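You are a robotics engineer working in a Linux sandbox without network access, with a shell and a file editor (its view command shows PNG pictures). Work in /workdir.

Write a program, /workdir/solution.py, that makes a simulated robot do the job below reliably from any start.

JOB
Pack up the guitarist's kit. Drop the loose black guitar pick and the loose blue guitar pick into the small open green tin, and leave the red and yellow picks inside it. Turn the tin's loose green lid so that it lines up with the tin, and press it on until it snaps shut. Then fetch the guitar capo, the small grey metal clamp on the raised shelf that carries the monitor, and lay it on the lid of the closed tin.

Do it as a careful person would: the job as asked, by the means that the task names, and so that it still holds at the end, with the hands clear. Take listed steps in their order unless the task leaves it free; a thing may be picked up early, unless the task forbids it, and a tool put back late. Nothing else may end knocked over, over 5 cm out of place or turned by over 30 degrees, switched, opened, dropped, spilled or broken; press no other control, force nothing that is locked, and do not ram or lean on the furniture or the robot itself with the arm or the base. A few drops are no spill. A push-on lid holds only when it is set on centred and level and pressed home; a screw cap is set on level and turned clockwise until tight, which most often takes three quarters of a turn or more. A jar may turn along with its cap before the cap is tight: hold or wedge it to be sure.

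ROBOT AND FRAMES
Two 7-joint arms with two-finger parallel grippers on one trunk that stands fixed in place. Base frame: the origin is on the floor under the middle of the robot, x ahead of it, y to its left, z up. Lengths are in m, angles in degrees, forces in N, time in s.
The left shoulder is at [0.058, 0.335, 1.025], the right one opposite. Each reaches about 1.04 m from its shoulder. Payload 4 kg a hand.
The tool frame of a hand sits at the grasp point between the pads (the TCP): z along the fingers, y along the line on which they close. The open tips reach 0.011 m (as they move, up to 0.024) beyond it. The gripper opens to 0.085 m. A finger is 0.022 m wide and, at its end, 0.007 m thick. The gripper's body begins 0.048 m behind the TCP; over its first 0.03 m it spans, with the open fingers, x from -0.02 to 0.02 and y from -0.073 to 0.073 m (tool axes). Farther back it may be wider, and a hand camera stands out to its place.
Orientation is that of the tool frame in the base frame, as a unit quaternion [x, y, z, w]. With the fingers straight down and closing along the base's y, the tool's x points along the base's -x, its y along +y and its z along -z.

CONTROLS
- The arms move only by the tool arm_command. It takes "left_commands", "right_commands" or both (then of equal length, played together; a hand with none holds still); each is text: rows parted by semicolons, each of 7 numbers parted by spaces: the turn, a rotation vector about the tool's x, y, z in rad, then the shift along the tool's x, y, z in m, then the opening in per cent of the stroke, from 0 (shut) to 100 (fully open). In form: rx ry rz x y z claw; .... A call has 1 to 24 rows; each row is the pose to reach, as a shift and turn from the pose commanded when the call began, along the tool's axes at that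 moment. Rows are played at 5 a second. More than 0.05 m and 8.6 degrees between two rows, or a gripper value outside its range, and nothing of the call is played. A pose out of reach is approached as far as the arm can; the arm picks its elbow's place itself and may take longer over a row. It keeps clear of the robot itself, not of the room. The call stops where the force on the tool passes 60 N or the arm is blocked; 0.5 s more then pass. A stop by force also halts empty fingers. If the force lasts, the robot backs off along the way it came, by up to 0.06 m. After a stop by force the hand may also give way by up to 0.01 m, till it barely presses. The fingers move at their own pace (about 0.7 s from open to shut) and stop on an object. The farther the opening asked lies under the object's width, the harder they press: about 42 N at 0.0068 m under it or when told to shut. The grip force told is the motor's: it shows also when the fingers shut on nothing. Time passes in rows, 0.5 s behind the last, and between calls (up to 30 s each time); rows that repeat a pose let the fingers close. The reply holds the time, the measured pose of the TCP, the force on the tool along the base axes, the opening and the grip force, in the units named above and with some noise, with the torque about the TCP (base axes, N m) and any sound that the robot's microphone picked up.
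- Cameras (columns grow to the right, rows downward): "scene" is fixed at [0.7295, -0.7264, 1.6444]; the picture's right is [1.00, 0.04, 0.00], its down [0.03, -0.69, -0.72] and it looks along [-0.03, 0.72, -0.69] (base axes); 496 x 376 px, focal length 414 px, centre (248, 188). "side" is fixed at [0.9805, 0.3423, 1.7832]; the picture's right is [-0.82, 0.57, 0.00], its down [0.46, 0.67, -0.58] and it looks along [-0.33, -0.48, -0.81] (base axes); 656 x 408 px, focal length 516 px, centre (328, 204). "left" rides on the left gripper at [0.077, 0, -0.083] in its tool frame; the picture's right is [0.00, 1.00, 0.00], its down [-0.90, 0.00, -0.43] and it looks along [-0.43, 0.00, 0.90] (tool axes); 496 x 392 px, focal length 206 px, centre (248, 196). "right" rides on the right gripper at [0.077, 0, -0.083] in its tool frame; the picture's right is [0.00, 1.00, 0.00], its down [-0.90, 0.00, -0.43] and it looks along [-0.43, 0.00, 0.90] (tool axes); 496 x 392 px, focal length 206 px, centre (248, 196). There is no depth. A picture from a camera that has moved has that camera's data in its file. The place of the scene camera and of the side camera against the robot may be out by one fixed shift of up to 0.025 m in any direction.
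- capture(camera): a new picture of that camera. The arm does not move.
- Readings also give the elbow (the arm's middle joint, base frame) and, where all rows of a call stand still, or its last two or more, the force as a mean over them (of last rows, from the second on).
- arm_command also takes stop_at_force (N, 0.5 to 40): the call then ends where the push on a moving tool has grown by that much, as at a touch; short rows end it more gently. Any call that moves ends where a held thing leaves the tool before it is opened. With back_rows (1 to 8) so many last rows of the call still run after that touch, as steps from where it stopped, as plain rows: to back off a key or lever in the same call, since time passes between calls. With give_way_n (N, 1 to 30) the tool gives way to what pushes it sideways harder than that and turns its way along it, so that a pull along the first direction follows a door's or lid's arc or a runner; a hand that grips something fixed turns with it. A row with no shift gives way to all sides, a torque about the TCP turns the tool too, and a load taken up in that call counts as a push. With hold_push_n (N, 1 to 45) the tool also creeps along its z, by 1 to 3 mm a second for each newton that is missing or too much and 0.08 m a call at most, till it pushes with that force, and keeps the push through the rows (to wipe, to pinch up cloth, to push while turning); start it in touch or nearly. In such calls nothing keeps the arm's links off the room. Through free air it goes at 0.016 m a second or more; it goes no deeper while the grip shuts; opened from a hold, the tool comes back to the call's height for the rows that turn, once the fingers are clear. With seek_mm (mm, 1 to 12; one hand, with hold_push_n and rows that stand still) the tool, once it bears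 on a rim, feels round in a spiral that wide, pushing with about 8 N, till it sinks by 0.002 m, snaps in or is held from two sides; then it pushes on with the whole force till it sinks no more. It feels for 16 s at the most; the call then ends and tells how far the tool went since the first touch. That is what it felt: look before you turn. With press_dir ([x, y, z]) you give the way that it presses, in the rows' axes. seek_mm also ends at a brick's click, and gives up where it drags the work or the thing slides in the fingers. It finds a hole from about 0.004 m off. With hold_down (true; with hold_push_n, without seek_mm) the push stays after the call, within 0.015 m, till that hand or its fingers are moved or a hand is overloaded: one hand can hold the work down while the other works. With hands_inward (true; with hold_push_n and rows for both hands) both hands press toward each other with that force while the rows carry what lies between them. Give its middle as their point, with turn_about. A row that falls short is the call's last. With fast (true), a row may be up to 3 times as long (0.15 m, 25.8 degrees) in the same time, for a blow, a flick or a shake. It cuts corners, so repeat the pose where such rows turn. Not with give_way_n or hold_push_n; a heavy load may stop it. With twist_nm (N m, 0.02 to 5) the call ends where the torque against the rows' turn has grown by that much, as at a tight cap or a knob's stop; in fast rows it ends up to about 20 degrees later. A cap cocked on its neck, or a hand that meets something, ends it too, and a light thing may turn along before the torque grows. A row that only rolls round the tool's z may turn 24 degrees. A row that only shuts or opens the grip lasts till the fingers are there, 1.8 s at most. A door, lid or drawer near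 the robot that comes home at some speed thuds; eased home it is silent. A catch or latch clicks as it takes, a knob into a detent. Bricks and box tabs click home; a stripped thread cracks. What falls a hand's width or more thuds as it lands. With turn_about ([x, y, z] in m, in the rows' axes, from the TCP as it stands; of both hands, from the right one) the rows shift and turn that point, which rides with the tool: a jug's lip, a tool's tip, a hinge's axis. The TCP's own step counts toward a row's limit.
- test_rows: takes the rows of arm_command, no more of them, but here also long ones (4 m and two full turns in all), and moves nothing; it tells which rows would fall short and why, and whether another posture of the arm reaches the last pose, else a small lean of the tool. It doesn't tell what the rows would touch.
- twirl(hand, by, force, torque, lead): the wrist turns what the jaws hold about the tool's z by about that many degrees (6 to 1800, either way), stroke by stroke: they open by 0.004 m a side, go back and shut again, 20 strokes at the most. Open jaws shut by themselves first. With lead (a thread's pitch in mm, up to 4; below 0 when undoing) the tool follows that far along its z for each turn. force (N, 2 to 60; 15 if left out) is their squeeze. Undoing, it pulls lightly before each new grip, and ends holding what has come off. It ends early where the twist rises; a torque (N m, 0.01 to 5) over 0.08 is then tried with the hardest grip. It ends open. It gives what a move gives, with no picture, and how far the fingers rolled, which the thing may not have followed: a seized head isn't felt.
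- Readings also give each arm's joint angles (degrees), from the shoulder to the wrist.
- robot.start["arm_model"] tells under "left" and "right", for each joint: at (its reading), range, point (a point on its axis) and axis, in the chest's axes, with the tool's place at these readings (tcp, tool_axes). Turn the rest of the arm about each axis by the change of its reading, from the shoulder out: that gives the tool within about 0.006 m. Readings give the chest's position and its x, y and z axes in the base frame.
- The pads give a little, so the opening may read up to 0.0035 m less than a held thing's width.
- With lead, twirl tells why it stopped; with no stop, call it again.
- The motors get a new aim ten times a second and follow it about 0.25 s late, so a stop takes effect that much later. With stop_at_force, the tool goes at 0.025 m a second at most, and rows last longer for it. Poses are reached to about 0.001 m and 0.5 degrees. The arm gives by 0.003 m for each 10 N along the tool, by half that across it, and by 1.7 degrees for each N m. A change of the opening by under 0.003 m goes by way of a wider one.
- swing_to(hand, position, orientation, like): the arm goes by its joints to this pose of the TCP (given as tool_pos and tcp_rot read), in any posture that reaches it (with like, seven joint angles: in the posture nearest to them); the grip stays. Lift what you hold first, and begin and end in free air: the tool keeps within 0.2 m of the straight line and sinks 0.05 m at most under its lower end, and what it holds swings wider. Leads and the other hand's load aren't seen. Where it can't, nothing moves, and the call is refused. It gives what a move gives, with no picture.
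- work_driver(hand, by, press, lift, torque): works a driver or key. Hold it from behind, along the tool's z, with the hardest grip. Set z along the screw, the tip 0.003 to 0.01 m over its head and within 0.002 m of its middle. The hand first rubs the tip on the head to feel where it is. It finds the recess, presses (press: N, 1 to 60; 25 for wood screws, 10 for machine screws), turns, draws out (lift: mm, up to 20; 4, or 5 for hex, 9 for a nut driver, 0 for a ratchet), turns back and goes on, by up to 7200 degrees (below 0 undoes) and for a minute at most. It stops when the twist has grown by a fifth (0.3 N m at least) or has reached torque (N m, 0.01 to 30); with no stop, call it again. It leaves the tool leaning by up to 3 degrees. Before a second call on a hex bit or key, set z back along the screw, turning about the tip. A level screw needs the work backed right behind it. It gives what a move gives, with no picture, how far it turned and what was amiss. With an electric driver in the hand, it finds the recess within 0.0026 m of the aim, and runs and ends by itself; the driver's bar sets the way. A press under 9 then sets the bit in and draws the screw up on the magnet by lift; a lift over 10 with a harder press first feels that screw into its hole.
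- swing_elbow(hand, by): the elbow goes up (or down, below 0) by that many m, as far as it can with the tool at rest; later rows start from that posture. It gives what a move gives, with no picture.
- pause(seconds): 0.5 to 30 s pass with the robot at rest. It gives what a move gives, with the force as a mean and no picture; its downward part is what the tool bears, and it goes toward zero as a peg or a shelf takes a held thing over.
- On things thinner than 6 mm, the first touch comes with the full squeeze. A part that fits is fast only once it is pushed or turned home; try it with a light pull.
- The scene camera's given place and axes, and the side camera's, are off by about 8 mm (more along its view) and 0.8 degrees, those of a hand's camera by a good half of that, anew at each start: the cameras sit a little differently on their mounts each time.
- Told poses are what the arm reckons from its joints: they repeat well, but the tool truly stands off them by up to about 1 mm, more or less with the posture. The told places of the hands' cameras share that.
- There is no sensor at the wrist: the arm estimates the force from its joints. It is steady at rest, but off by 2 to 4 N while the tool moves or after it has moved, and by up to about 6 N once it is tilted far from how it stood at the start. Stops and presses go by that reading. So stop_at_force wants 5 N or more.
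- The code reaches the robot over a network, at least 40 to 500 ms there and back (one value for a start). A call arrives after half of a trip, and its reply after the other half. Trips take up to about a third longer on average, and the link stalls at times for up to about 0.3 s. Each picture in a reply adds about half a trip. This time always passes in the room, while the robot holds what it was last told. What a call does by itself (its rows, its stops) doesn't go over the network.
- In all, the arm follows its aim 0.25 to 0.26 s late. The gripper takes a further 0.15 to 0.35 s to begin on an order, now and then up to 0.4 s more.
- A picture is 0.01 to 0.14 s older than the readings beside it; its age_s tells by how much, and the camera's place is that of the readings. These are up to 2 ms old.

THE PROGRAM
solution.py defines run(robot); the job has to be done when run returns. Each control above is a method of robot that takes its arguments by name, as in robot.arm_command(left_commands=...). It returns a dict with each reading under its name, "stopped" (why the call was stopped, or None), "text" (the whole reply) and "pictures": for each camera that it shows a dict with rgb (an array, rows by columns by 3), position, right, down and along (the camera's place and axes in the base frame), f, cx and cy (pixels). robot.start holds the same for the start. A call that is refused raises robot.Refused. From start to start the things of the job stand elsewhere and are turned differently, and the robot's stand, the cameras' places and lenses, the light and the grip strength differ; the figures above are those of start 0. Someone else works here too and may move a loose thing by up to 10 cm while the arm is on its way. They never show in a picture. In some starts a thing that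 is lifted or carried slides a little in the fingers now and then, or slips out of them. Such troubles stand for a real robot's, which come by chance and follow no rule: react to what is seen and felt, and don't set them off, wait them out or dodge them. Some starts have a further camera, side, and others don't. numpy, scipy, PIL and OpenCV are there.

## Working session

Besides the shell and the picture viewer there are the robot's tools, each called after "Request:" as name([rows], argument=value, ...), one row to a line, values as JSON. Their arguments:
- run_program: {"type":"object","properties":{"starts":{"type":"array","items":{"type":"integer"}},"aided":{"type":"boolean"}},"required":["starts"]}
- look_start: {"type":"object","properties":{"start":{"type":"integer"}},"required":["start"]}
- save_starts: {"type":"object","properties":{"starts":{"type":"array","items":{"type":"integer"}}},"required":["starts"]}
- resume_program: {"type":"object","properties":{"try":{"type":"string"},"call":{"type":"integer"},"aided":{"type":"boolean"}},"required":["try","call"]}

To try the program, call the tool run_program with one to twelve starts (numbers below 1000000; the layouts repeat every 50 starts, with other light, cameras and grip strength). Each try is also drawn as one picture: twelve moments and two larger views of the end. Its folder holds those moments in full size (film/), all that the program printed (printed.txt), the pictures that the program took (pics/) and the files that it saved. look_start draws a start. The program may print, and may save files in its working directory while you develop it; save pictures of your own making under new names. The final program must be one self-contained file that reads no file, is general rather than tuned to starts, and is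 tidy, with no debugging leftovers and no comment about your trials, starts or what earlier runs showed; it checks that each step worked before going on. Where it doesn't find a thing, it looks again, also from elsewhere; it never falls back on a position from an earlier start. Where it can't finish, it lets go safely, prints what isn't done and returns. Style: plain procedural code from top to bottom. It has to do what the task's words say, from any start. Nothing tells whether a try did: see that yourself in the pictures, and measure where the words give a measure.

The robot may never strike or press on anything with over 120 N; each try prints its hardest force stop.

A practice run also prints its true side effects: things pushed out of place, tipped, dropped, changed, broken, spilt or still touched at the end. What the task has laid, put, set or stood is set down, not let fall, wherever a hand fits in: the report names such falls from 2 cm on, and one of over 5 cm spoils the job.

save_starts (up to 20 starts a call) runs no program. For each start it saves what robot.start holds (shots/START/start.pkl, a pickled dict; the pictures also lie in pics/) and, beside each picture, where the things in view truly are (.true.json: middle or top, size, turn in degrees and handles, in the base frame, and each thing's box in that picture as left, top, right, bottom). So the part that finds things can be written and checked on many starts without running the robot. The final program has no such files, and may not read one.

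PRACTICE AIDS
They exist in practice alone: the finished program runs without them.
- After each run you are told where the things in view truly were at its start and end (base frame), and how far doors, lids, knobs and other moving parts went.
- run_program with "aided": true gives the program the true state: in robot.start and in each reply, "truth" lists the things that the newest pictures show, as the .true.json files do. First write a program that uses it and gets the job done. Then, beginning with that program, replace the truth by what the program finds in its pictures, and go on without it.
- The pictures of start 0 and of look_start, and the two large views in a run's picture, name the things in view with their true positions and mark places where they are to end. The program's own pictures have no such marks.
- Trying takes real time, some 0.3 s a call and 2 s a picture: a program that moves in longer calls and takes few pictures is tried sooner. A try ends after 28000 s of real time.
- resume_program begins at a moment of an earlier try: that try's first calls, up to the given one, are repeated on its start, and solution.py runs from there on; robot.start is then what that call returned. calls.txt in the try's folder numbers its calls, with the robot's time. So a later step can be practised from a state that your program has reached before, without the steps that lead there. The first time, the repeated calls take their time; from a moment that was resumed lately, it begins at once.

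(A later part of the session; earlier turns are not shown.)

```bash
cd /workdir && sed -n 520,1000p solution.py
```

```text
def corrected(view, mount, cast):
    """The view as a camera without these faults would give it, with the gripper left out."""
    turn = Rotation.from_rotvec([0, 0, np.radians(mount[3])]).as_matrix()
    view = dict(view, eye=view['eye'] + mount[:3], axes=view['axes'] @ turn, image=view['image'] - cast)
    hide_gripper(view)
    return view


# ---------------------------------------------------------------- finding things

def rectangle(size):
    return pieces(np.array([(1, 1), (-1, 1), (-1, -1), (1, -1), (1, 1)]) * size[:2] / 2, 0.008)


def pick_outline():
    arcs = (((0.0096, 0), 0.0031, (-66, 0, 66)),
            ((-0.0088, 0.0072), 0.0039, (66, 123, 180)),
            ((-0.0088, -0.0072), 0.0039, (180, 237, 294)))
    corners = [middle + 1.06 * radius * unit(angle)[:2] for middle, radius, angles in arcs for angle in angles]
    return pieces(np.array(corners + corners[:1]), 0.006)


def capo_outline(upright):
    """Edges of the capo's bar, frame and blocks. Overturned, it shows its whole frame and lies aslant on a block."""
    lines = [([(-7, 33), (-7, -31), (-3, -35.5), (3, -35.5), (7, -31), (7, 33), (5, 35.5), (-5, 35.5), (-7, 33)],
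              0 if upright else -16)]
    if upright:
        lines += [([(9, -36.5), (22, -36.5), (31, -32), (36, -23)], -6), ([(12, -28), (24, -27)], -6),
                  ([(37, 28), (41, 0)], -6), ([(27, 28), (31, 0)], -6),
                  ([(25, 29), (39, 29), (39, 44), (25, 44), (25, 29)], 2),
                  ([(20, -18), (36, -18), (36, -2), (20, -2), (20, -18)], 7)]
    else:
        lines += [([(9, -36.5), (22, -36.5), (31, -32), (36, -23), (41, 0), (36, 28)], -8),
                  ([(12, -28), (22, -28), (27, -22), (31, 0), (27, 28)], -8), ([(23, 29), (23, 44), (35, 44)], -8)]
    edges = np.concatenate([pieces(np.array([(*corner, up) for corner in corners]) / 1000, 0.012)
                            for corners, up in lines])
    if not upright:
        aslant = Rotation.from_euler('y', 21, degrees=True).as_matrix()
        edges = (edges + [0, 0, BAR[2]]) * [1, -1, -1] @ aslant + 0.003 * UP
    return edges - [CAPO_MIDDLE, 0, 0]


def silhouette(view, outline, height, places):
    """An upright thing's outline in pixels: its top edge, or its foot where a wall shows."""
    top, foot = to_pixels(view, outline, places), to_pixels(view, outline, places - np.array([0, 0, height, 0]))
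    along, down = top[..., 1, :] - top[..., 0, :], foot[..., 0, :] - top[..., 0, :]
    return np.where((along[..., 0] * down[..., 1] > along[..., 1] * down[..., 0])[..., None, None], foot, top)


def fit_outline(view, outline, height, contrast, guess, spans, steps):
    """The place near the guess where the outline lies best on edges, and the colour steps along it."""
    def steps_at(places, blur):
        return edge_steps(view, silhouette(view, outline, height, places), blur)
    place = best_fit(lambda places, blur: edge_score(contrast(steps_at(places, blur))), guess, spans, steps)
    return place, steps_at(place[None], 1.6)[0]


def from_above(view, z, area):
    """The view on a level plane: grid points (x, y) over the area and their colours."""
    points = np.stack(np.meshgrid(np.arange(*area[0], CELL), np.arange(*area[1], CELL), indexing='ij'), axis=-1)
    return points, sample(view, to_pixels(view, points, [[0, 0, z, 0]])[0], 0.8)


def blurred(values, reach):
    """Local mean of a map over what is known of it."""
    weight = cv2.GaussianBlur(np.isfinite(values).astype(np.float32), (0, 0), reach / CELL)
    return cv2.GaussianBlur(np.nan_to_num(values).astype(np.float32), (0, 0), reach / CELL) / np.maximum(weight, 0.2)


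def peaks(points, strength, least, spacing, count):
    """What a grid holds at the highest local maxima of a map."""
    strength = np.nan_to_num(strength).astype(np.float32)
    top = (strength >= cv2.dilate(strength, np.ones((round(2 * spacing / CELL) + 1,) * 2))) & (strength > least)
    return points[top][np.argsort(-strength[top])[:count]]


def colours_at(view, points, place):
    """The colours of those points of a thing that can be seen."""
    colours = sample(view, to_pixels(view, points, place[None]), 0.8).reshape(-1, 3)
    return colours[np.isfinite(colours[:, 0])]


def sharp_edges(view, outline, place):
    return any_contrast(edge_steps(view, to_pixels(view, outline, place[None]), 0.8))[0]


def find_picks(view, z, area, least):
    """The black and blue picks that a view shows at this height, as (quality, name, place)."""
    outline, found = pick_outline(), []
    points, colours = from_above(view, z, area)
    spots = (blurred(colours, 0.003) - blurred(colours, 0.011)) * np.isfinite(colours)
    dark, bluish = -spots[..., 0], spots[..., 1] + spots[..., 2]
    for seed in [seed for cue in (dark, bluish) for seed in peaks(points, cue, 0.08, 0.009, 40)]:
        place, steps = fit_outline(view, outline, 0, any_contrast, [*seed, z, 0],
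                                   (0.006, 0.006, 0, 60), (0.002, 0.002, 1, 12))
        if np.mean(any_contrast(steps) > 0.7) < 0.7:
            continue
        # The outline nearly repeats every third of a turn about its centroid.
        thirds = [place + [*(0.0026 * (unit(place[3] + turn) - unit(place[3]))), turn] for turn in (0, 120, -120)]
        fits = [fit_outline(view, outline, 0, any_contrast, guess, (0.002, 0.002, 0, 8), (0.001, 0.001, 1, 4))
                for guess in thirds]
        place, steps = max(fits, key=lambda fit: edge_score(sharp_edges(view, outline, fit[0])))
        inner, outer = (colours_at(view, np.multiply.outer(scales, outline), place)
                        for scales in ((0.2, 0.45, 0.7), (1.5, 1.7)))
        if np.isnan(steps).mean() > 0.15 or min(len(inner), len(outer)) < 10 or not area[0][0] < place[0] < area[0][1]:
            continue
        colour, ground = np.median(inner, axis=0), np.median(outer, axis=0)
        unevenness = np.percentile(any_contrast(inner - colour), 80) + np.median(any_contrast(outer - ground))
        quality = np.nanpercentile(any_contrast(steps), 15) / (unevenness + 0.3)
        if colour[1] > 0.15 or (colour[0] > ground[0] and colour[2] > 0):
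            found.append((quality, 'blue', place))
        elif colour[1] > -0.35 and colour[2] > -0.55 and colour[0] < ground[0] + 0.1:
            found.append((quality, 'black', place))
    return [pick for pick in found if pick[0] > least]


def fit_box(view, name, guess, spans, steps, least_seen, slope=(0, 0), enough=1):
    """The green box near a guess, as a list of one (quality, name, place) or of none."""
    outline = rectangle(SIZES[name])
    outline = np.dstack([outline, outline @ slope])
    place, steps = fit_outline(view, outline, SIZES[name][2], box_contrast, guess, spans, steps)
    seen = np.isfinite(steps[:, 1]).mean()
    good, green = (box_contrast(steps) > 1.3).mean(), (green_contrast(steps) > 1.3).mean()
    fits = seen > least_seen and good > min(0.84 * seen, enough) and green > 0.55 * seen
    return [(good, name, place)] if fits else []


def plausible(boxes, vivid_points):
    """Those boxes that stand clear of keys and furniture, and show the red or yellow pick only if they are the tin."""
    return [(quality, name, place) for quality, name, place in boxes
            if all(outside(place, *thing) > 0.02 for thing in furniture() + state['keyboard'])
            and (name == 'tin') == (outside(vivid_points, place, TIN) < (-0.006 if name == 'tin' else -0.018)).any()]


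def find_boxes(view):
    """The open tin, told by its red and yellow picks, and the lid or the closed tin."""
    points, colours = from_above(view, DESK + 0.012, np.add(WORK_AREA, (-0.06, 0.02)))
    shown = np.isfinite(colours[..., 1])
    if shown.mean() < 0.01:
        return []
    vivid = shown & (blurred(np.maximum(-colours[..., 1], -colours[..., 2]), 0.003) > 0.55)
    green = shown & (blurred(colours[..., 1], 0.002) > np.percentile(colours[shown, 1], 35) + 0.13)
    seeds = list(peaks(points, blurred(green | vivid, 0.018), 0.45, 0.03, 6))
    may_lean = state['cover'] == 'lid' and state['lid_handled']
    if may_lean and 'tin' in state['places']:
        off_tin = outside(points, state['places']['tin'], TIN) > 0.004
        beside = peaks(points, blurred(green & off_tin, 0.018), 0.45, 0.03, 6)
        seeds += [seed for seed in beside if all(apart(seed, other) > 0.01 for other in seeds)]
    found = []
    for seed in seeds:
        name = 'tin' if vivid[np.linalg.norm(points - seed, axis=-1) < 0.038].any() else state['cover']
        box = fit_box(view, name, [*seed, DESK + SIZES[name][2], 0], (0.024, 0.024, 0, 90), (0.003, 0.003, 1, 5), 0.65)
        box = plausible(box, points[vivid])
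        if may_lean and (not box or name == 'lid' and on_tin(box[0][2])):
            box = [fit for z, slope in LID_RESTS
                   for fit in fit_box(view, 'lid', [*seed, DESK + z, 0],
                                      (0.032, 0.032, 0, 90), (0.004, 0.004, 1, 6), 0.65, slope)]
            box = plausible(box, points[vivid])
            box = [fit for fit in box if (fit[2][2] > DESK + 0.01) == on_tin(fit[2])] or box
        found += box
    return found


def key_patches(view):
    """The points (x, y) of each large bluish and busy patch on the desk."""
    points, colours = from_above(view, KEYS, WORK_AREA)
    busy = blurred(abs(colours[..., 0] - blurred(colours[..., 0], 0.004)), 0.008) > 0.13
    keys = busy & (blurred(colours[..., 2], 0.004) > -0.05) & (blurred(colours[..., 1], 0.004) < 0.04)
    count, labels = cv2.connectedComponents(cv2.morphologyEx(keys.astype(np.uint8), cv2.MORPH_OPEN, np.ones((21, 21))))
    patches = [points[labels == label] for label in range(1, count)]
    return [patch for patch in patches if len(patch) * CELL ** 2 > 0.006]


def find_keyboard(views):
    """The keyboard, of which the left end shows, as a list of one (place, size) or of none."""
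    patches = [patch for view in views for patch in key_patches(view)]
    if not patches:
        return []
    patch = max(patches, key=len)
    (near, _), (far, left) = patch.min(axis=0), patch.max(axis=0)
    return [(np.array([(near + far) / 2, left - KEYBOARD_LENGTH / 2, KEYS, 0]), (far - near, KEYBOARD_LENGTH))]


def outline_guesses(view, outline, plain, z, area):
    """Places where an outline lies on edges and the plain points lie on none, out of a whole area and all headings."""
    points, colours = from_above(view, z, area)
    slope_x, slope_y = np.gradient(cv2.GaussianBlur(colours, (0, 0), 0.7), axis=(0, 1))
    edges = [np.log1p(np.minimum(any_contrast(2 * (slope_y * x - slope_x * y)), 3) ** 2)
             for x, y, _ in map(unit, range(0, 180, 10))]
    edges = [np.pad(cv2.GaussianBlur(np.nan_to_num(edge, nan=0.7).astype(np.float32), (0, 0), 0.8), 45)
             for edge in edges]
    rows, columns = points.shape[:2]
    totals = np.zeros((72, rows, columns), np.float32)
    for turn, total in enumerate(totals):
        axes = level_axes(5 * turn)
        terms = [((a + b) / 2, np.degrees(np.arctan2(*(b - a)[::-1])), 1) for a, b in outline[..., :2] @ axes]
        for point, direction, weight in terms + [(point, 5 * turn, -1) for point in plain @ axes]:
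            row, column = np.round(point / CELL).astype(int) + 45
            total += weight * edges[round(direction / 10) % 18][row:row + rows, column:column + columns]
    places = np.dstack([points, np.full((rows, columns), z), 5 * totals.argmax(axis=0)])
    return peaks(places, totals.max(axis=0), 0.85 * len(outline), 0.008, 16)


def find_capo(view, z, area, least=1.52):
    """The capo with its bar's top at this height. Its heading is from bar to frame; a fifth number is 1 if upright."""
    bar = np.array([(across - CAPO_MIDDLE, along)
                    for across in (-0.003, 0, 0.003) for along in np.linspace(-0.028, 0.028, 29)])
    dim, found = np.median(view['image'][..., 0]) - 0.6, []
    for upright in (True,) if z > SHELF else (True, False):
        outline = capo_outline(upright)
        lever = np.linspace((0.0165, 0, -0.006), (0.0125, 0.028, -0.006), 15) * (1 if upright else [1, -1, -1.2])
        for guess in outline_guesses(view, outline, bar[29:58:2], z, area):
            place, _ = fit_outline(view, outline, 0, any_contrast, guess, (0.004, 0.004, 0, 4), (0.002, 0.002, 1, 2))
            colours, on_lever = colours_at(view, bar, place), colours_at(view, lever, place)
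            if len(colours) < 40 or len(on_lever) < 4:
                continue
            grey = np.median(colours, axis=0)
            smooth = (np.percentile(abs(np.diff(colours[:, 0])), 80) < 0.2
                      and abs(np.diff(on_lever[:, 0])).mean() < 0.123)
            just_keys = on_keys(place, 0.01) and (grey[0] < dim or np.median(on_lever[:, 2]) > 0.15)
            quality = edge_score(np.minimum(sharp_edges(view, outline, place), 3))
            if quality > least and smooth and -0.2 < grey[1] < 0.01 and grey[2] > -0.3 and not just_keys:
                found.append((quality + 0.1 * upright, 'capo', np.append(place, upright)))
    return found


def best(found, name):
    """The place of the surest sighting of a thing, or None."""
    sightings = [sighting for sighting in found if sighting[1] == name]
    return max(sightings, key=lambda sighting: sighting[0])[2] if sightings else None


# ---------------------------------------------------------------- looking

def snapshot(hand):
    reply = state['robot'].capture(camera=hand)
    picture = reply['pictures'][hand]
    picture['position'] = picture['position'] - state[hand]['too_high'] * UP
    return make_view(picture, tool_pose(hand), float(read(hand, 'finger_gap')))


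def look(hand):
    return corrected(snapshot(hand), state[hand]['mount'], state[hand]['cast'])


def possible(name, place):
    """Whether a thing can lie here: a loose pick on the bare desk, the lid on the tin only after it was handled."""
    if name in state['loose']:
        in_tin = 'tin' in state['places'] and outside(place, state['places']['tin'], TIN) < 0
        return not (in_tin or on_keys(place, 0))
    return name != 'lid' or state['lid_handled'] or not on_tin(place)


def note(views):
    """Records where these views show the boxes and the loose picks; returns the names seen."""
    found = []
    for view in views:
        sightings = find_boxes(view)
        if state['loose']:
            sightings += find_picks(view, DESK + PICK_HEIGHT, WORK_AREA, 0.7)
        found += [(min(quality, 1.5) - apart(place, view['tool'][0]), name, place)
                  for quality, name, place in sightings]
    seen = {}
    for name in ('tin', state['cover'], *state['loose']):
        place = best([sighting for sighting in found if possible(*sighting[1:])], name)
        if place is not None:
            seen[name] = state['places'][name] = place
    return list(seen)


def survey():
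    """Looks over the desk with both hands, which also shows how each camera sits on its hand and how it tints."""
    views = []
    for hand in SHOULDER:
        own = []
        for x, y, az, lean in LOOKOUTS[:6]:
            if hand_for(y) == hand:
                travel(hand, np.array([x, y, LOOKOUT_HEIGHT]), az, lean, FULL_GAP)
                own.append(snapshot(hand))
        mount = fit_mount(own)
        cast = fit_cast([corrected(view, mount, 0) for view in own])
        state[hand].update(mount=mount, cast=cast)
        views += [corrected(view, mount, cast) for view in own]
    state['keyboard'] = find_keyboard(views)
    note(views)


def hand_for(y):
    return 'left' if y > 0.1 else 'right'


def lookouts(near):
    """Views of the desk from one lookout after another, the nearest first."""
    for x, y, az, lean in sorted(LOOKOUTS, key=lambda spot: apart((spot[0] + 0.1, spot[1]), near)):
        travel(hand_for(y), np.array([x, y, LOOKOUT_HEIGHT]), az, lean, FULL_GAP)
        yield look(hand_for(y))


def search(name):
    """Looks for a thing that isn't where it was thought to be; tells whether it was found."""
    near = state['places'].pop(name, (0.7, 0.1))
    return any(name in note([view]) for view in lookouts(near))


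def known(name):
    return name in state['places'] or search(name)


def moved(place, before, period):
    return (apart(place, before) > 0.008 or abs(place[2] - before[2]) > 0.01
            or abs(wrap(place[3] - before[3], period)) > 10)


def refit(view, name):
    """Measures a thing anew at its known place, even if dim or half hidden; tells whether it is there."""
    known_place = state['places'][name]
    if name in state['loose']:
        found = find_picks(view, known_place[2], around(known_place, 0.03), 0.3)
        found = [pick for pick in found if pick[1] == name and not moved(pick[2], known_place, 360)]
    else:
        found = fit_box(view, name, known_place, (0.01, 0.01, 0, 6), (0.002, 0.002, 1, 2), 0.35)
    state['places'].update({name: place for _, _, place in found})
    return bool(found)


# ---------------------------------------------------------------- making room

def let_go(hand):
    move(hand, gap=min(FULL_GAP, read(hand, 'finger_gap') + 0.016), hold=2)
    lift_clear(hand, DESK + 0.07)


def free_spot(hand):
    """The nearest point at the hand's height that lies over a free part of the desk, with a free way to it."""
    arm, options = state[hand], []
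    boxes = [place for name, place in state['places'].items() if name not in state['loose']]
    for spot in filter(free_desk, desk_grid(arm['pos'][2])):
        if all(apart(spot, box) > 0.125 for box in boxes) and reachable(hand, spot, arm['az'], arm['lean']):
            way = np.linspace(arm['pos'], spot, 8)
            blocked = sum(crowding(pos, arm['az'], arm['lean'], arm['gap'], None) for pos in way)
            options.append((apart(spot, arm['pos']) + blocked / 200, spot))
    return min(options, key=lambda option: option[0])[1] if options else arm['pos']


def set_aside(hand, holds):
    """Lays what the hand still holds on the nearest free part of the desk, and lifts the hand away."""
    if holds(hand):
        carry(hand, free_spot(hand), None, None, holds)
    if holds(hand):
        feel_down(hand, at_height(state[hand]['pos'], DESK))
    let_go(hand)


def touch_top(hand, place):
    """Sets the shut fingertips on a thing; tells whether they got down to it."""
    az, lean = state[hand]['az'], state[hand]['lean']
    pos = place[:3] - toe(az, lean, 0)
    move(hand, gap=0, hold=2)
    move(hand, aim(hand, pos) + 0.012 * UP, az, lean, stop_at_force=8)
    return feel_down(hand, at_height(state[hand]['pos'], pos[2] - 0.006)) < 0.013


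def plan_slide(name):
    """The hand, heading and lean that get the fingertips onto a thing, and how far past its middle; or None."""
    options = []
    for hand, az, lean, past in itertools.product(SHOULDER, range(-90, 91, 10), (25, 35, 45, 55), (5, 2, -1)):
        pos = state['places'][name][:3] + past / 1000 * unit(az) - toe(az, lean, 0)
        if in_reach(hand, pos + 0.035 * UP, az, lean) and clearance(pos, az, lean, 0, furniture()) > -0.002:
            cost = crowding(pos, az, lean, 0, name) + lean / 60 + abs(wrap(az - bearing(hand, pos))) / 120 - past / 7
            options.append((cost, hand, az, lean, past / 1000))
    return min(options)[1:] if options else None


def slide_free(name):
    """One go at drawing a hemmed-in thing to a free spot with the fingertips; tells whether it is worth going on."""
    expected, plan = state['places'][name], plan_slide(name)
    if plan is None:
        return False
    hand, az, lean, past = plan
    above = expected[:3] + past * unit(az) - toe(az, lean, 0) + 0.035 * UP
    travel(hand, above - 0.06 * unit(az), az, lean, 0)
    note([look(hand)])
    if moved(state['places'][name], expected, 180):
        return True
    move(hand, above)
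    if touch_top(hand, state['places'].pop(name)[:3] + past * unit(az)):
        rise(hand, -0.004)
        move(hand, free_spot(hand), step=0.006, stop_at_force=15)
    rise(hand, 0.05)
    state['places'][name] = state[hand]['pos']
    return search(name)


# ---------------------------------------------------------------- picks

def pinch_pose(pick, way, flip, lean):
    """TCP and heading that put the fingertips' low corners on the desk at both ends of a pinch."""
    turn, width, forward, left, _ = PINCHES[way]
    az = pick[3] + turn + flip
    middle = pick[:3] + forward * unit(pick[3]) + left * unit(pick[3] + 90) - PICK_HEIGHT * UP
    return middle - PICK_HEIGHT / np.tan(np.radians(2 * lean)) * unit(az) - toe(az, lean, width + 0.007), az


def plan_pinch(name, misses):
    """The hand, way, side and lean that reach the pick with most room, or None; ways that missed cost more."""
    pick, options = state['places'][name], []
    for hand, way, flip, lean in itertools.product(SHOULDER, range(len(PINCHES)), (-90, 90), (17, 23, 29, 35, 42, 49)):
        pos, az = pinch_pose(pick, way, flip, lean)
        tight = crowding(pos, az, lean, PINCHES[way][1] + 0.007, name)
        if reachable(hand, pos, az, lean, 0.03) and tight < 5:
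            cost = (tight + 1.1 * (way > 0) + abs(lean - PINCHES[way][4]) / 50 + 0.2 * state[hand]['parked']
                    + abs(wrap(az - bearing(hand, pos))) / 120 + 0.25 * misses.count((hand, way, flip)))
            options.append((cost, hand, way, flip, lean))
    return min(options)[1:] if options else None


def holds_pick(hand):
    return read(hand, 'finger_force') > 0.45


def topple(hand, pos):
    """Lays a pick flat that may have landed on its edge, where it hardly shows from above."""
    move(hand, pos + 0.012 * UP, gap=0.036, stop_at_force=8)
    for gap in (0.012, 0.036):
        move(hand, gap=gap, hold=2)


def pinch(name, plan, misses):
    """One go at lifting a pick by its rim; tells whether the hand holds it."""
    hand, way, flip, lean = plan
    expected, width = state['places'][name], PINCHES[way][1]
    pos, az = pinch_pose(expected, way, flip, lean)
    travel(hand, pos + 0.03 * UP, az, lean, 0.05)
    view = look(hand)
    if name not in note([view]) and not refit(view, name):
        if misses:
            topple(hand, pos)
        misses.append((hand, way, flip))
        search(name)
        return False
    if moved(state['places'][name], expected, 360):
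        return False
    pos, az = pinch_pose(state['places'][name], way, flip, lean)
    # After misses the aim varies, in case the camera is off.
    pos = aim(hand, pos) + (0, 0, -0.001, 0.001, -0.002)[len(misses) % 5] * unit(az)
    move(hand, pos + 0.015 * UP, az, gap=width + 0.007, stop_at_force=8)
    if touch_desk(hand, pos):
        # A light squeeze holds the thin rim; a hard one rides over it.
        rise(hand, -0.0015, gap=width - (0.0015, 0.0019, 0.0012)[len(misses) % 3], hold=2)
        rise(hand, 0.01, step=0.004)
        if holds_pick(hand):
            return True
    misses.append((hand, way, flip))
    move(hand, gap=width + 0.007, hold=1)
    return False


def over_tin(hand, z):
    """A pose with the fingertips over the middle of the tin, as near to the present lean as reach allows."""
    tin = state['places']['tin']
    for aside, lean in itertools.product((0, 25, -25, 50), np.arange(state[hand]['lean'], 62, 3)):
        az = bearing(hand, tin) + aside
        pos = at_height(tin, z) - toe(az, lean, 0.024)
        if reachable(hand, pos, az, lean, 0.02):
            break
    return pos, az, lean


def bring_to_tin(hand):
    """Carries the held pick low to the tin and down into it; tells whether it got there."""
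    rise(hand, 0.022, step=0.01)
    for _ in range(4):
        expected = state['places']['tin']
        avoid = state['keyboard'] + [(place, LID) for name, place in state['places'].items() if name == 'lid']
        if not carry_over_desk(hand, *over_tin(hand, DESK + 0.032), holds_pick, avoid):
            break
        view = look(hand)
        if 'tin' not in note([view]) and not refit(view, 'tin'):
            arm = state[hand]
            carry(hand, *stand_off(hand, arm['pos'], arm['az'], arm['lean'], 0.07), None, holds_pick)
```

```bash
cd /workdir && sed -n 1000,1540p solution.py
```

```text
            carry(hand, *stand_off(hand, arm['pos'], arm['az'], arm['lean'], 0.07), None, holds_pick)
            if 'tin' not in note([look(hand)]):
                del state['places']['tin']
                break
        if apart(state['places']['tin'], expected) < 0.012:
            pos, az, lean = over_tin(hand, TIN_FLOOR + 0.007)
            above = at_height(pos, state[hand]['pos'][2])
            return carry(hand, above, az, lean, holds_pick) and feel_down(hand, pos) < 0.008
    set_aside(hand, holds_pick)
    return False


def seen_in_tin(view, name):
    found = find_picks(view, TIN_FLOOR + 0.003, around(state['places']['tin'], 0.045), 0.38)
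    return any(colour == name and outside(place, state['places']['tin'], TIN) < -0.01 for _, colour, place in found)


def seen_on_rim(view, name):
    """The place of a pick that lies across a corner of the tin's rim, or None."""
    tin, found = state['places']['tin'], []
    for sighting in find_picks(view, tin[2] + PICK_HEIGHT, around(tin, 0.06), 0.38):
        from_walls = TIN[:2] / 2 - abs(level_axes(tin[3]) @ (sighting[2] - tin)[:2])
        if from_walls.min() > -0.002 and from_walls.max() < 0.016:
            found.append(sighting)
    return best(found, name)


def wipe_in(hand, pick):
    """Draws a pick off the rim into the tin with the fingertips."""
    inward = unit(heading_to(pick, state['places']['tin']))
    travel(hand, *over_tin(hand, DESK + 0.05), 0)
    touch_top(hand, pick[:3] + 0.003 * inward)
    move(hand, state[hand]['pos'] + 0.015 * inward - 0.002 * UP, step=0.003, stop_at_force=15)
    rise(hand, 0.04)


def landing(hand, name, let_go_inside):
    """Looks where a pick went that has left the fingers: 'tin', 'desk' or None."""
    for view in itertools.chain([look(hand)], lookouts(tcp(hand))):
        on_desk, tin_known = name in note([view]), 'tin' in state['places']
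        on_rim = seen_on_rim(view, name) if tin_known else None
        if on_rim is not None:
            wipe_in(hand, on_rim)
        elif tin_known and (let_go_inside or not on_desk) and seen_in_tin(view, name):
            return 'tin'
        elif on_desk:
            return 'desk'
    return 'tin' if let_go_inside else None


def stow_pick(name):
    """Puts one loose pick into the tin; tells whether it is in there."""
    misses, let_go_inside = [], False
    for _ in range(30):
        if not (known('tin') and known(name)):
            return let_go_inside
        plan = plan_pinch(name, misses)
        if plan is None and not slide_free(name):
            return False
        if plan is None or not pinch(name, plan, misses):
            continue
        hand = plan[0]
        let_go_inside = bring_to_tin(hand)
        move(hand, gap=state[hand]['gap'] + 0.008, hold=2)
        lift_clear(hand, DESK + 0.075)
        move(hand, gap=0.07, hold=1)
        where = landing(hand, name, let_go_inside)
        if where != 'desk':
            return where == 'tin'
    return False


# ---------------------------------------------------------------- lid

def lid_pose(place, toward, lean):
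    """TCP and heading for jaws that span the width of a lid lying at this place."""
    az = facing(place, toward)
    back = min(0.008, 0.003 / np.tan(np.radians(lean)) - 0.003 * np.tan(np.radians(lean)))
    return place[:3] - (LID[2] - 0.001) * UP - back * unit(az) - toe(az, lean, LID[1]), az


def seat(tin):
    """The lid's place on a closed tin."""
    return np.array([tin[0], tin[1], CLOSED_TOP, tin[3]])


def plan_lid(tin):
    """The hand, the headings at the lid and at a tin standing here, and the lean with which both are reached."""
    lid, options = state['places']['lid'], []
    for hand, lean, flip, tin_flip in itertools.product(SHOULDER, range(12, 53, 5), (0, 180), (0, 180)):
        pos, az = lid_pose(lid, lid[3] + flip, lean)
        end, end_az = lid_pose(seat(tin), tin[3] + tin_flip, lean)
        if reachable(hand, pos, az, lean, 0.035) and reachable(hand, end + [0.007, 0, 0], end_az, lean, 0.02):
            cost = (crowding(pos, az, lean, 0.078, 'lid') + lean / 30
                    + max(0, 0.02 - clearance(end, end_az, lean, 0.078, furniture())) * 200
                    + (abs(wrap(az - bearing(hand, pos))) + abs(wrap(end_az - bearing(hand, end)))) / 200)
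            options.append((cost, hand, az, end_az, lean))
    return min(options)[1:] if options else None


def inspect(hand, name, pos, az, lean):
    """Looks at a box from a pose close to it, or else from farther off; tells whether it is where it was expected."""
    expected = state['places'][name]
    travel(hand, pos, az, lean, FULL_GAP)
    view = look(hand)
    if name in note([view]) or refit(view, name):
        return not moved(state['places'][name], expected, 180)
    if not search(name) or moved(state['places'][name], expected, 180):
        return False
    travel(hand, pos, az, lean, FULL_GAP)
    return True


def wall_pose(tin, side, flip, lean):
    """TCP and heading for jaws astride the end wall that lies on this side of the tin."""
    side = facing(tin, side)
    return tin[:3] + (TIN[0] / 2 - 0.001) * unit(side) - 0.009 * UP - toe(side + flip, lean, 0), side + flip


def turned(tin, turn):
    return tin + [-abs(turn) * PULL, 0, 0, turn]


def plan_turning():
    """The least turn that brings the tin's long axis within reach, and the grip on an end wall for it."""
    tin, options = state['places']['tin'], []
    for turn in (sign * size for size in range(7, 23, 3) for sign in (1, -1)):
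        if abs(state['turned'] + turn) > 23 or not plan_lid(turned(tin, turn - np.copysign(4, turn))):
            continue
        goal = turned(tin, turn)
        in_the_way = sum(max(0, 0.003 + overlap(goal, TIN, *box))
                         for box in state['keyboard'] + [(state['places']['lid'], LID)])
        for hand, side, flip, lean in itertools.product(SHOULDER, (tin[3], tin[3] + 180), (90, -90), range(20, 56, 5)):
            pos, az = wall_pose(tin, side, flip, lean)
            if reachable(hand, pos, az, lean, 0.04) and reachable(hand, *wall_pose(goal, side, flip, lean), lean):
                cost = abs(turn) / 10 + lean / 60 + 100 * in_the_way + crowding(pos, az, lean, 0.02, 'tin')
                options.append((cost, turn, hand, side, flip, lean))
    return min(options)[1:] if options else None


def turn_tin(turn, hand, side, flip, lean):
    """Slides the tin round on the desk by its wall."""
    pos, az = wall_pose(state['places']['tin'], side, flip, lean)
    if not inspect(hand, 'tin', pos + 0.04 * UP, az, lean):
        return
    tin = state['places']['tin']
    pos, az = wall_pose(tin, side, flip, lean)
    pos = aim(hand, pos)
    move(hand, pos + 0.03 * UP, az, gap=0.02, hold=2)
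    if feel_down(hand, pos) < 0.004:
        move(hand, gap=0, hold=2)
        move(hand, *wall_pose(turned(tin, turn), side, flip, lean), step=0.003, stop_at_force=10)
        move(hand, gap=0.016, hold=2)
    rise(hand, 0.04)
    inspect(hand, 'tin', state[hand]['pos'], state[hand]['az'], lean)
    state['turned'] += wrap(state['places'].get('tin', tin)[3] - tin[3], 180)


def holds_lid(hand):
    """Whether the jaws grip the lid; the tin is narrower."""
    return read(hand, 'finger_force') > 3 and read(hand, 'finger_gap') > 0.0635


def lies_flat(lid):
    return lid[2] < DESK + LID[2] + 0.004 and not on_tin(lid)


def lid_grip(lid, tin, az):
    """Where to grip a lid, and the roll of the jaws. A lid that leans on the tin needs them low or aslant."""
    if lies_flat(lid) or apart(lid, tin) < 0.03:
        return lid, 0
    ahead, left = min((rim(tin, TIN) - lid[:2]) @ level_axes(az).T / LID[:2], key=np.linalg.norm)
    if abs(left) > abs(ahead):
        return np.array([lid[0], lid[1], DESK + 0.021, lid[3]]), np.copysign(18, left)
    lower = min(0.008, lid[2] - DESK - LID[2])
    return lid + [*(0.015 * unit(facing(lid, heading_to(tin, lid))) - lower * UP), 0], 0


def take_lid(hand, az, lean):
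    """Grips the lid across its width and lifts it; tells whether the hand holds it."""
    lid, roll = lid_grip(state['places']['lid'], state['places']['tin'], facing(state['places']['lid'], az))
    pos, az = lid_pose(lid, az, lean)
    roll = next((share * roll for share in (1, 0.7, 0.4) if in_reach(hand, pos, az, lean, share * roll)), 0)
    level = pos[2] + CLOSED_TOP + 0.02 - lid[2]
    pos = aim(hand, lid[:3] + frame(az, lean, roll) @ frame(az, lean).T @ (pos - lid[:3]))
    move(hand, pos + 0.015 * UP, az, gap=0.078 if lies_flat(lid) else FULL_GAP, roll=roll, stop_at_force=8)
    if lies_flat(lid) and not touch_desk(hand, at_height(pos, DESK - toe(az, lean, 0.078)[2])):
        return False
    if feel_down(hand, pos, roll=roll) > 0.005:
        return False
    move(hand, gap=0.055, roll=roll, hold=2)
    return holds_lid(hand) and carry(hand, at_height(state[hand]['pos'], level), az, lean, holds_lid, 0.01)


def held_lid(hand, view):
    """The place of the lid in the fingers, or None."""
    az, lean = state[hand]['az'], state[hand]['lean']
    guess = [*(tcp(hand) - lid_pose(np.array([0, 0, 0, az]), az, lean)[0]), az]
    return best(fit_box(view, 'lid', guess, (0.014, 0.014, 0.008, 4), (0.002, 0.002, 0.002, 2), 0.5), 'lid')


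def bring_lid(hand, tin, az, lean):
    """Brings the held lid to just short of the tin; returns the lid's place if the tin is still there, else None."""
    pos, az = lid_pose(seat(tin), az, lean)
    if not carry_over_desk(hand, *stand_off(hand, pos + 0.02 * UP, az, lean, 0.1), lean, holds_lid, state['keyboard']):
        return None
    view = look(hand)
    lid = held_lid(hand, view)
    if lid is None:
        return None
    hide(view, to_pixels(view, rectangle(LID), lid[None]))
    if fit_box(view, 'tin', tin, (0.003, 0.003, 0, 2), (0.0015, 0.0015, 1, 1), 0.35, enough=0.68):
        return lid
    seen = 'tin' in note([view]) or refit(view, 'tin')
    return lid if seen and not moved(state['places']['tin'], tin, 180) else None


def seat_lid(hand, lid, tin):
    """Puts the held lid on: tipped, it hooks a corner over the tin's, draws the tin into line and comes level."""
    arm = state[hand]
    az = facing(tin, arm['az'])
    lining_up = Rotation.from_rotvec(np.radians(wrap(tin[3] - lid[3], 180)) * UP)
    grip, axes = lining_up.apply(arm['pos'] - lid[:3]), lining_up.as_matrix() @ arm['axes']
    ahead, across = unit(az), unit(az + np.copysign(90, wrap(bearing(hand, tin) - az)))
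    corner = -LID[0] / 2 * ahead - LID[1] / 2 * across - LID[2] * UP
    slope = np.cross(ahead / LID[0] + across / LID[1], UP) * 0.008
    poses = []
    for shift, up, tipped in HOOKING:
        tip = Rotation.from_rotvec(tipped * slope)
        point = at_height(tin[:3] + corner, tin[2]) + (shift * (ahead + across) + up * UP) / 1000
        poses.append((point + tip.apply(grip - corner), tip.as_matrix() @ axes))
    if not carry(hand, poses[0][0], az, arm['lean'], holds_lid, 0.02):
        return False
    play(hand, poses, stop_at_force=9)
    feel_down(hand, at_height(arm['pos'], CLOSED_TOP - 0.002 + grip[2]))
    state['places']['tin'] = tin + [*(HOOKING[-1][0] - 1) * (ahead + across) / 1000, 0]
    return holds_lid(hand)


def press_lid(hand):
    """Presses the seated lid home."""
    touch_top(hand, seat(state['places']['tin']))
    for push in (25, 38):
        if not state['snapped']:
            move(hand, hold=7, hold_push_n=push, press_dir=(state[hand]['axes'].T @ -UP).tolist())
    # A push leaves the commanded pose deeper than the measured one, by an amount that only shows in free air.
    rise(hand, 0.05, hold=2)
    adopt(hand, *tool_pose(hand))


def put_lid_on(hand, lid_az, tin_az, lean):
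    """One go at closing the tin. A lid on the tin or hard by it is only brought to a free part of the desk."""
    flat = lies_flat(state['places']['lid'])
    pos, az = lid_pose(seat(state['places']['tin']), tin_az, lean)
    # Measured from the pose in which the lid will go on, the camera's errors cancel.
    if flat and not inspect(hand, 'tin', pos + 0.018 * UP, az, lean):
        return
    measured = state['places']['tin']
    pos, az = lid_pose(state['places']['lid'], lid_az, lean)
    if not inspect(hand, 'lid', pos + 0.035 * UP, az, lean):
        return
    # A glimpse of the tin from over the lid counts only if it shows a clear move.
    if flat and apart(state['places']['tin'], measured) < 0.02:
        state['places']['tin'] = measured
    lid, tin = state['places']['lid'], state['places']['tin']
    state['lid_handled'] = True
    if lies_flat(lid) and clearance(*lid_pose(lid, lid_az, lean), lean, 0.078, [(tin, TIN)]) < 0.001:
        slide_free('lid')
        return
    lid = bring_lid(hand, tin, tin_az, lean) if take_lid(hand, lid_az, lean) and flat else None
    if lid is not None and seat_lid(hand, lid, tin):
        move(hand, gap=0.078, hold=2)
        rise(hand, 0.03)
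        if not state['snapped']:
            press_lid(hand)
    else:
        set_aside(hand, holds_lid)
    if not state['snapped']:
        state['places']['lid'] = state[hand]['pos']
        search('lid')


def close_tin():
    """Puts the lid on the tin and presses it home; tells whether it snapped and is seen shut."""
    state['snapped'] = False
    for _ in range(16):
        if not (known('lid') and known('tin')):
            return False
        plan = plan_lid(state['places']['tin'])
        if plan is None:
            turning = plan_turning()
            if turning is not None:
                turn_tin(*turning)
            elif free_desk(state['places']['lid']) or not slide_free('lid'):
                return False
            continue
        put_lid_on(*plan)
        if state['snapped']:
            hand, _, az, lean = plan
            state.update(cover='closed tin', places={'closed tin': seat(state['places']['tin'])})
            pos, az = lid_pose(state['places']['closed tin'], az, lean)
            inspect(hand, 'closed tin', pos + 0.03 * UP, az, lean)
            return 'closed tin' in state['places']
    return False


# ---------------------------------------------------------------- capo

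def capo_pose(capo, flip, lean):
    """TCP and heading for jaws that span the length of the capo's bar or, a quarter turn on, the capo's width."""
    az = capo[3] + flip
    middle, span = (-CAPO_MIDDLE, BAR[0]) if flip % 180 == 0 else (-0.0025, CAPO_WIDTH)
    pos = capo[:3] - (BAR[2] - 0.002) * UP + middle * unit(capo[3]) - toe(az, lean, span)
    while min(clearance(pos, az, lean, gap, state['keyboard']) for gap in (span, FULL_GAP)) < 0.002:
        pos = pos + 0.001 * UP
    return pos, az


def holds_capo(hand):
    return read(hand, 'finger_force') > 3 and read(hand, 'finger_gap') > 0.035


def capo_on(lid, heading):
    return np.array([lid[0], lid[1], CLOSED_TOP + BAR[2], heading])


def plan_laying(hand, flip, lean):
    """Cost and heading at which this grip lays the capo on the lid, lengthwise if reach allows; or None."""
    lid, options = state['places']['closed tin'], []
    for heading in range(-180, 180, 10):
        pos, az = capo_pose(capo_on(lid, heading), flip, lean)
        if reachable(hand, pos, az, lean, 0.035):
            cost = abs(wrap(heading + 90 - lid[3], 180)) / 100 + (wrap(az - bearing(hand, pos)) / 50) ** 2
            options.append((cost + max(0, 0.02 - clearance(pos, az, lean, FULL_GAP, furniture())) * 200, heading))
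    return min(options) if options else None


def turns_over(flip, lean):
    return flip % 180 == 90 and lean == TURNING_OVER[0]


def plan_capo(capo, misses):
    """The hand, side and lean with which the capo can be lifted and laid on the lid; grips that missed cost more."""
    options = []
    leans = (55, 62) if capo[2] > SHELF else (20, 30, 40, 50, 58)
    for hand, flip, lean in itertools.product(SHOULDER, (0, 90, 180, 270), leans):
        pos, az = capo_pose(capo, flip, lean)
        laying = reachable(hand, pos + 0.01 * UP, az, lean, 0.02) and plan_laying(hand, flip, lean)
        if laying:
            cost = (crowding(pos, az, lean, FULL_GAP, None) + abs(wrap(az - bearing(hand, pos))) / 120 + laying[0] / 3
                    + (lean > 55) + 1.5 * misses.count(flip) + 4 * (not capo[4] and not turns_over(flip, lean)))
            options.append((cost, hand, flip, lean))
    return min(options)[1:] if options else None


def capo_on_shelf(view):
    return best(find_capo(view, SHELF + BAR[2], SHELF_AREA), 'capo')


def capo_below(view, area):
    """The place of a capo that lies on the closed tin or, within an area, on the desk or the keyboard; or None."""
    found = find_capo(view, CLOSED_TOP + BAR[2], around(state['places']['closed tin'], 0.04))
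    found += find_capo(view, DESK + BAR[2], area)
    found += [sighting for sighting in find_capo(view, KEYS + BAR[2], area) if on_keys(sighting[2], 0.01)]
    return best([sighting for sighting in found
                 if sum(apart(sighting[2], place) < 0.015 for place in state['no_capo']) < 2], 'capo')


def capo_near(view, expected):
    """The capo's place in a close view, or None. Where it is expected a dim sighting will do, except on the keys."""
    capo = capo_on_shelf(view) if expected[2] > SHELF else capo_below(view, around(expected, 0.12))
    if capo is not None or on_keys(expected, 0.01):
        return capo
    dim = find_capo(view, expected[2], around(expected, 0.07), 1.25)
    return best([sighting for sighting in dim if apart(sighting[2], expected) < 0.012], 'capo')


def search_capo(near):
    """Looks for the capo round a point: on the shelf if the point is that high, then on the desk."""
    if near[2] > SHELF:
        for x, y in SHELF_LOOKOUTS:
            travel('right', np.array([x, y, SHELF + 0.085]), 0, 55, FULL_GAP)
            capo = capo_on_shelf(look('right'))
            if capo is not None:
                return capo
    for view in lookouts(near):
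        capo = capo_below(view, WHOLE_DESK)
        if capo is not None:
            return capo
    return None


def take_capo(capo, plan, misses):
    """Grips the capo and lifts it. Returns the place at which it was last seen, or None, and whether it is held."""
    hand, flip, lean = plan
    pos, az = capo_pose(capo, flip, lean)
    travel(hand, pos + 0.03 * UP - 0.015 * unit(az), az, lean, FULL_GAP)
    seen = capo_near(look(hand), capo)
    if seen is None:
        state['no_capo'].append(capo)
    elif moved(seen, capo, 360):
        return seen, False
    else:
        pos, az = capo_pose(seen, flip, lean)
        pos = aim(hand, pos)
        move(hand, pos + 0.022 * UP, az, stop_at_force=8)
        if feel_down(hand, pos) < 0.006:
            move(hand, gap=0.055 if flip % 180 == 0 else 0.03, hold=2)
            if carry(hand, state[hand]['pos'] + 0.012 * UP, az, lean, holds_capo, 0.005):
                return seen, True
        move(hand, gap=FULL_GAP, hold=2)
        rise(hand, 0.025)
    misses.append(flip)
    return seen, False


def look_past_capo(hand, flip):
    """A view with the held capo left out."""
    view, heading = look(hand), state[hand]['az'] - flip
    held = [*(tcp(hand) - capo_pose(np.array([0, 0, 0, heading]), flip, state[hand]['lean'])[0]), heading]
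    hide(view, to_pixels(view, 1.1 * capo_outline(True), [held]))
    return view


def bring_capo(hand, flip, lean):
    """Carries the held capo to the closed tin and lowers it onto the lid; tells whether it rests there."""
    arm = state[hand]
    level = capo_pose(capo_on((0, 0), 0), flip, lean)[0][2] + 0.028
    if arm['pos'][2] > SHELF and not carry(hand, np.array([0.84, *arm['pos'][1:]]), 0, lean, holds_capo):
        return False
    if not carry(hand, at_height(arm['pos'], level), None, lean, holds_capo):
        return False
    for _ in range(4):
        expected, laying = state['places']['closed tin'], plan_laying(hand, flip, lean)
        if laying is None:
            return False
        pos, az = capo_pose(capo_on(expected, laying[1]), flip, lean)
        for distance in (0.11, 0.17):
            spot, heading = stand_off(hand, at_height(pos, level), az, lean, distance)
            if not carry_over_desk(hand, spot, heading, lean, holds_capo, state['keyboard']):
                return False
            view = look_past_capo(hand, flip)
            if 'closed tin' in note([view]) or refit(view, 'closed tin'):
                break
        else:
            return False
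        if apart(state['places']['closed tin'], expected) < 0.012:
            pos = pos + at_height(state['places']['closed tin'] - expected, 0)
            if not carry(hand, at_height(pos, level), az, lean, holds_capo):
                return False
            # A drooping capo touches early and is levelled by the next push.
            for _ in range(3):
                if feel_down(hand, pos - 0.006 * UP) < 0.01:
                    break
            return holds_capo(hand)
    return False


def turn_over(hand, flip, lean):
    """Takes the overturned capo to where there is room and, if the grip allows, tips it right side up."""
    arm, options = state[hand], []
    for spot, az in itertools.product(desk_grid(DESK + 0.085), range(-120, 121, 30)):
        room = spot[0] > 0.59 and not on_keys(spot, 0.09) and apart(spot, state['places']['closed tin']) > 0.15
        if room and all(reachable(hand, spot, az, each) for each in (lean, *TURNING_OVER)):
            cost = sum(crowding(spot - 0.04 * UP, az, each, FULL_GAP, None) for each in TURNING_OVER)
            options.append((cost + apart(spot, arm['pos']) + abs(abs(az - bearing(hand, spot)) - 80) / 100, spot, az))
    if options:
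        _, spot, az = min(options, key=lambda option: option[0])
        last_lean = TURNING_OVER[1] if turns_over(flip, lean) else lean
        way = (at_height(arm['pos'], spot[2]), None, lean), (spot, az, lean), (spot, az, last_lean)
        if all(carry(hand, *pose, holds_capo) for pose in way):
            feel_down(hand, at_height(spot, DESK + 0.01))
            move(hand, gap=FULL_GAP, hold=2)


def lay_capo():
    """Fetches the capo and lays it on the lid; tells whether it is seen lying there."""
    capo, misses = search_capo(np.array([0.9, -0.3, SHELF + BAR[2]])), []
    for _ in range(16):
        plan = None if capo is None else plan_capo(capo, misses)
        if plan is None:
            return False
        hand = plan[0]
        capo, held = take_capo(capo, plan, misses)
        laid = held and capo[4] and bring_capo(*plan)
        if laid:
            let_go(hand)
            capo = capo_near(look(hand), capo_on(state['places']['closed tin'], 0))
        elif held:
            if not capo[4]:
                turn_over(*plan)
            tin_missed = capo[4] and holds_capo(hand)
            set_aside(hand, holds_capo)
            capo = search_capo(tcp(hand))
            if tin_missed and not search('closed tin'):
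                return False
        if capo is None:
            capo = search_capo(tcp(hand))
        lid = state['places']['closed tin']
        if laid and capo is not None and capo[4] and capo[2] > CLOSED_TOP and apart(capo, lid) < 0.016:
            return True
    return False


# ---------------------------------------------------------------- the job

def pack(todo):
    """Takes the steps in their order, and strikes each off the list once it is seen to be done."""
    survey()
    for name in ('black', 'blue'):
        if stow_pick(name):
            state['loose'].remove(name)
            state['places'].pop(name, None)
            todo.remove(f'{name} pick into the tin')
    if not state['loose'] and close_tin():
        todo.remove('lid pressed on')
        if lay_capo():
            todo.remove('capo on the lid')


def run(robot):
    state.update(robot=robot, reply=robot.start, places={}, keyboard=[], loose=['black', 'blue'],
                 cover='lid', lid_handled=False, snapped=False, turned=0, no_capo=[])
    for hand in SHOULDER:
        state[hand] = {'gap': FULL_GAP, 'parked': False, 'too_high': 0.0}
        adopt(hand, *tool_pose(hand))
    todo = ['black pick into the tin', 'blue pick into the tin', 'lid pressed on', 'capo on the lid']
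    try:
        pack(todo)
    except robot.Refused as refusal:
        print('The robot refused a call:', refusal)
        for hand in filter(holds_pick, SHOULDER):
            set_aside(hand, holds_pick)
    for hand in SHOULDER:
        park(hand)
    print('Not done: ' + ', '.join(todo) if todo else 'Done.')
```

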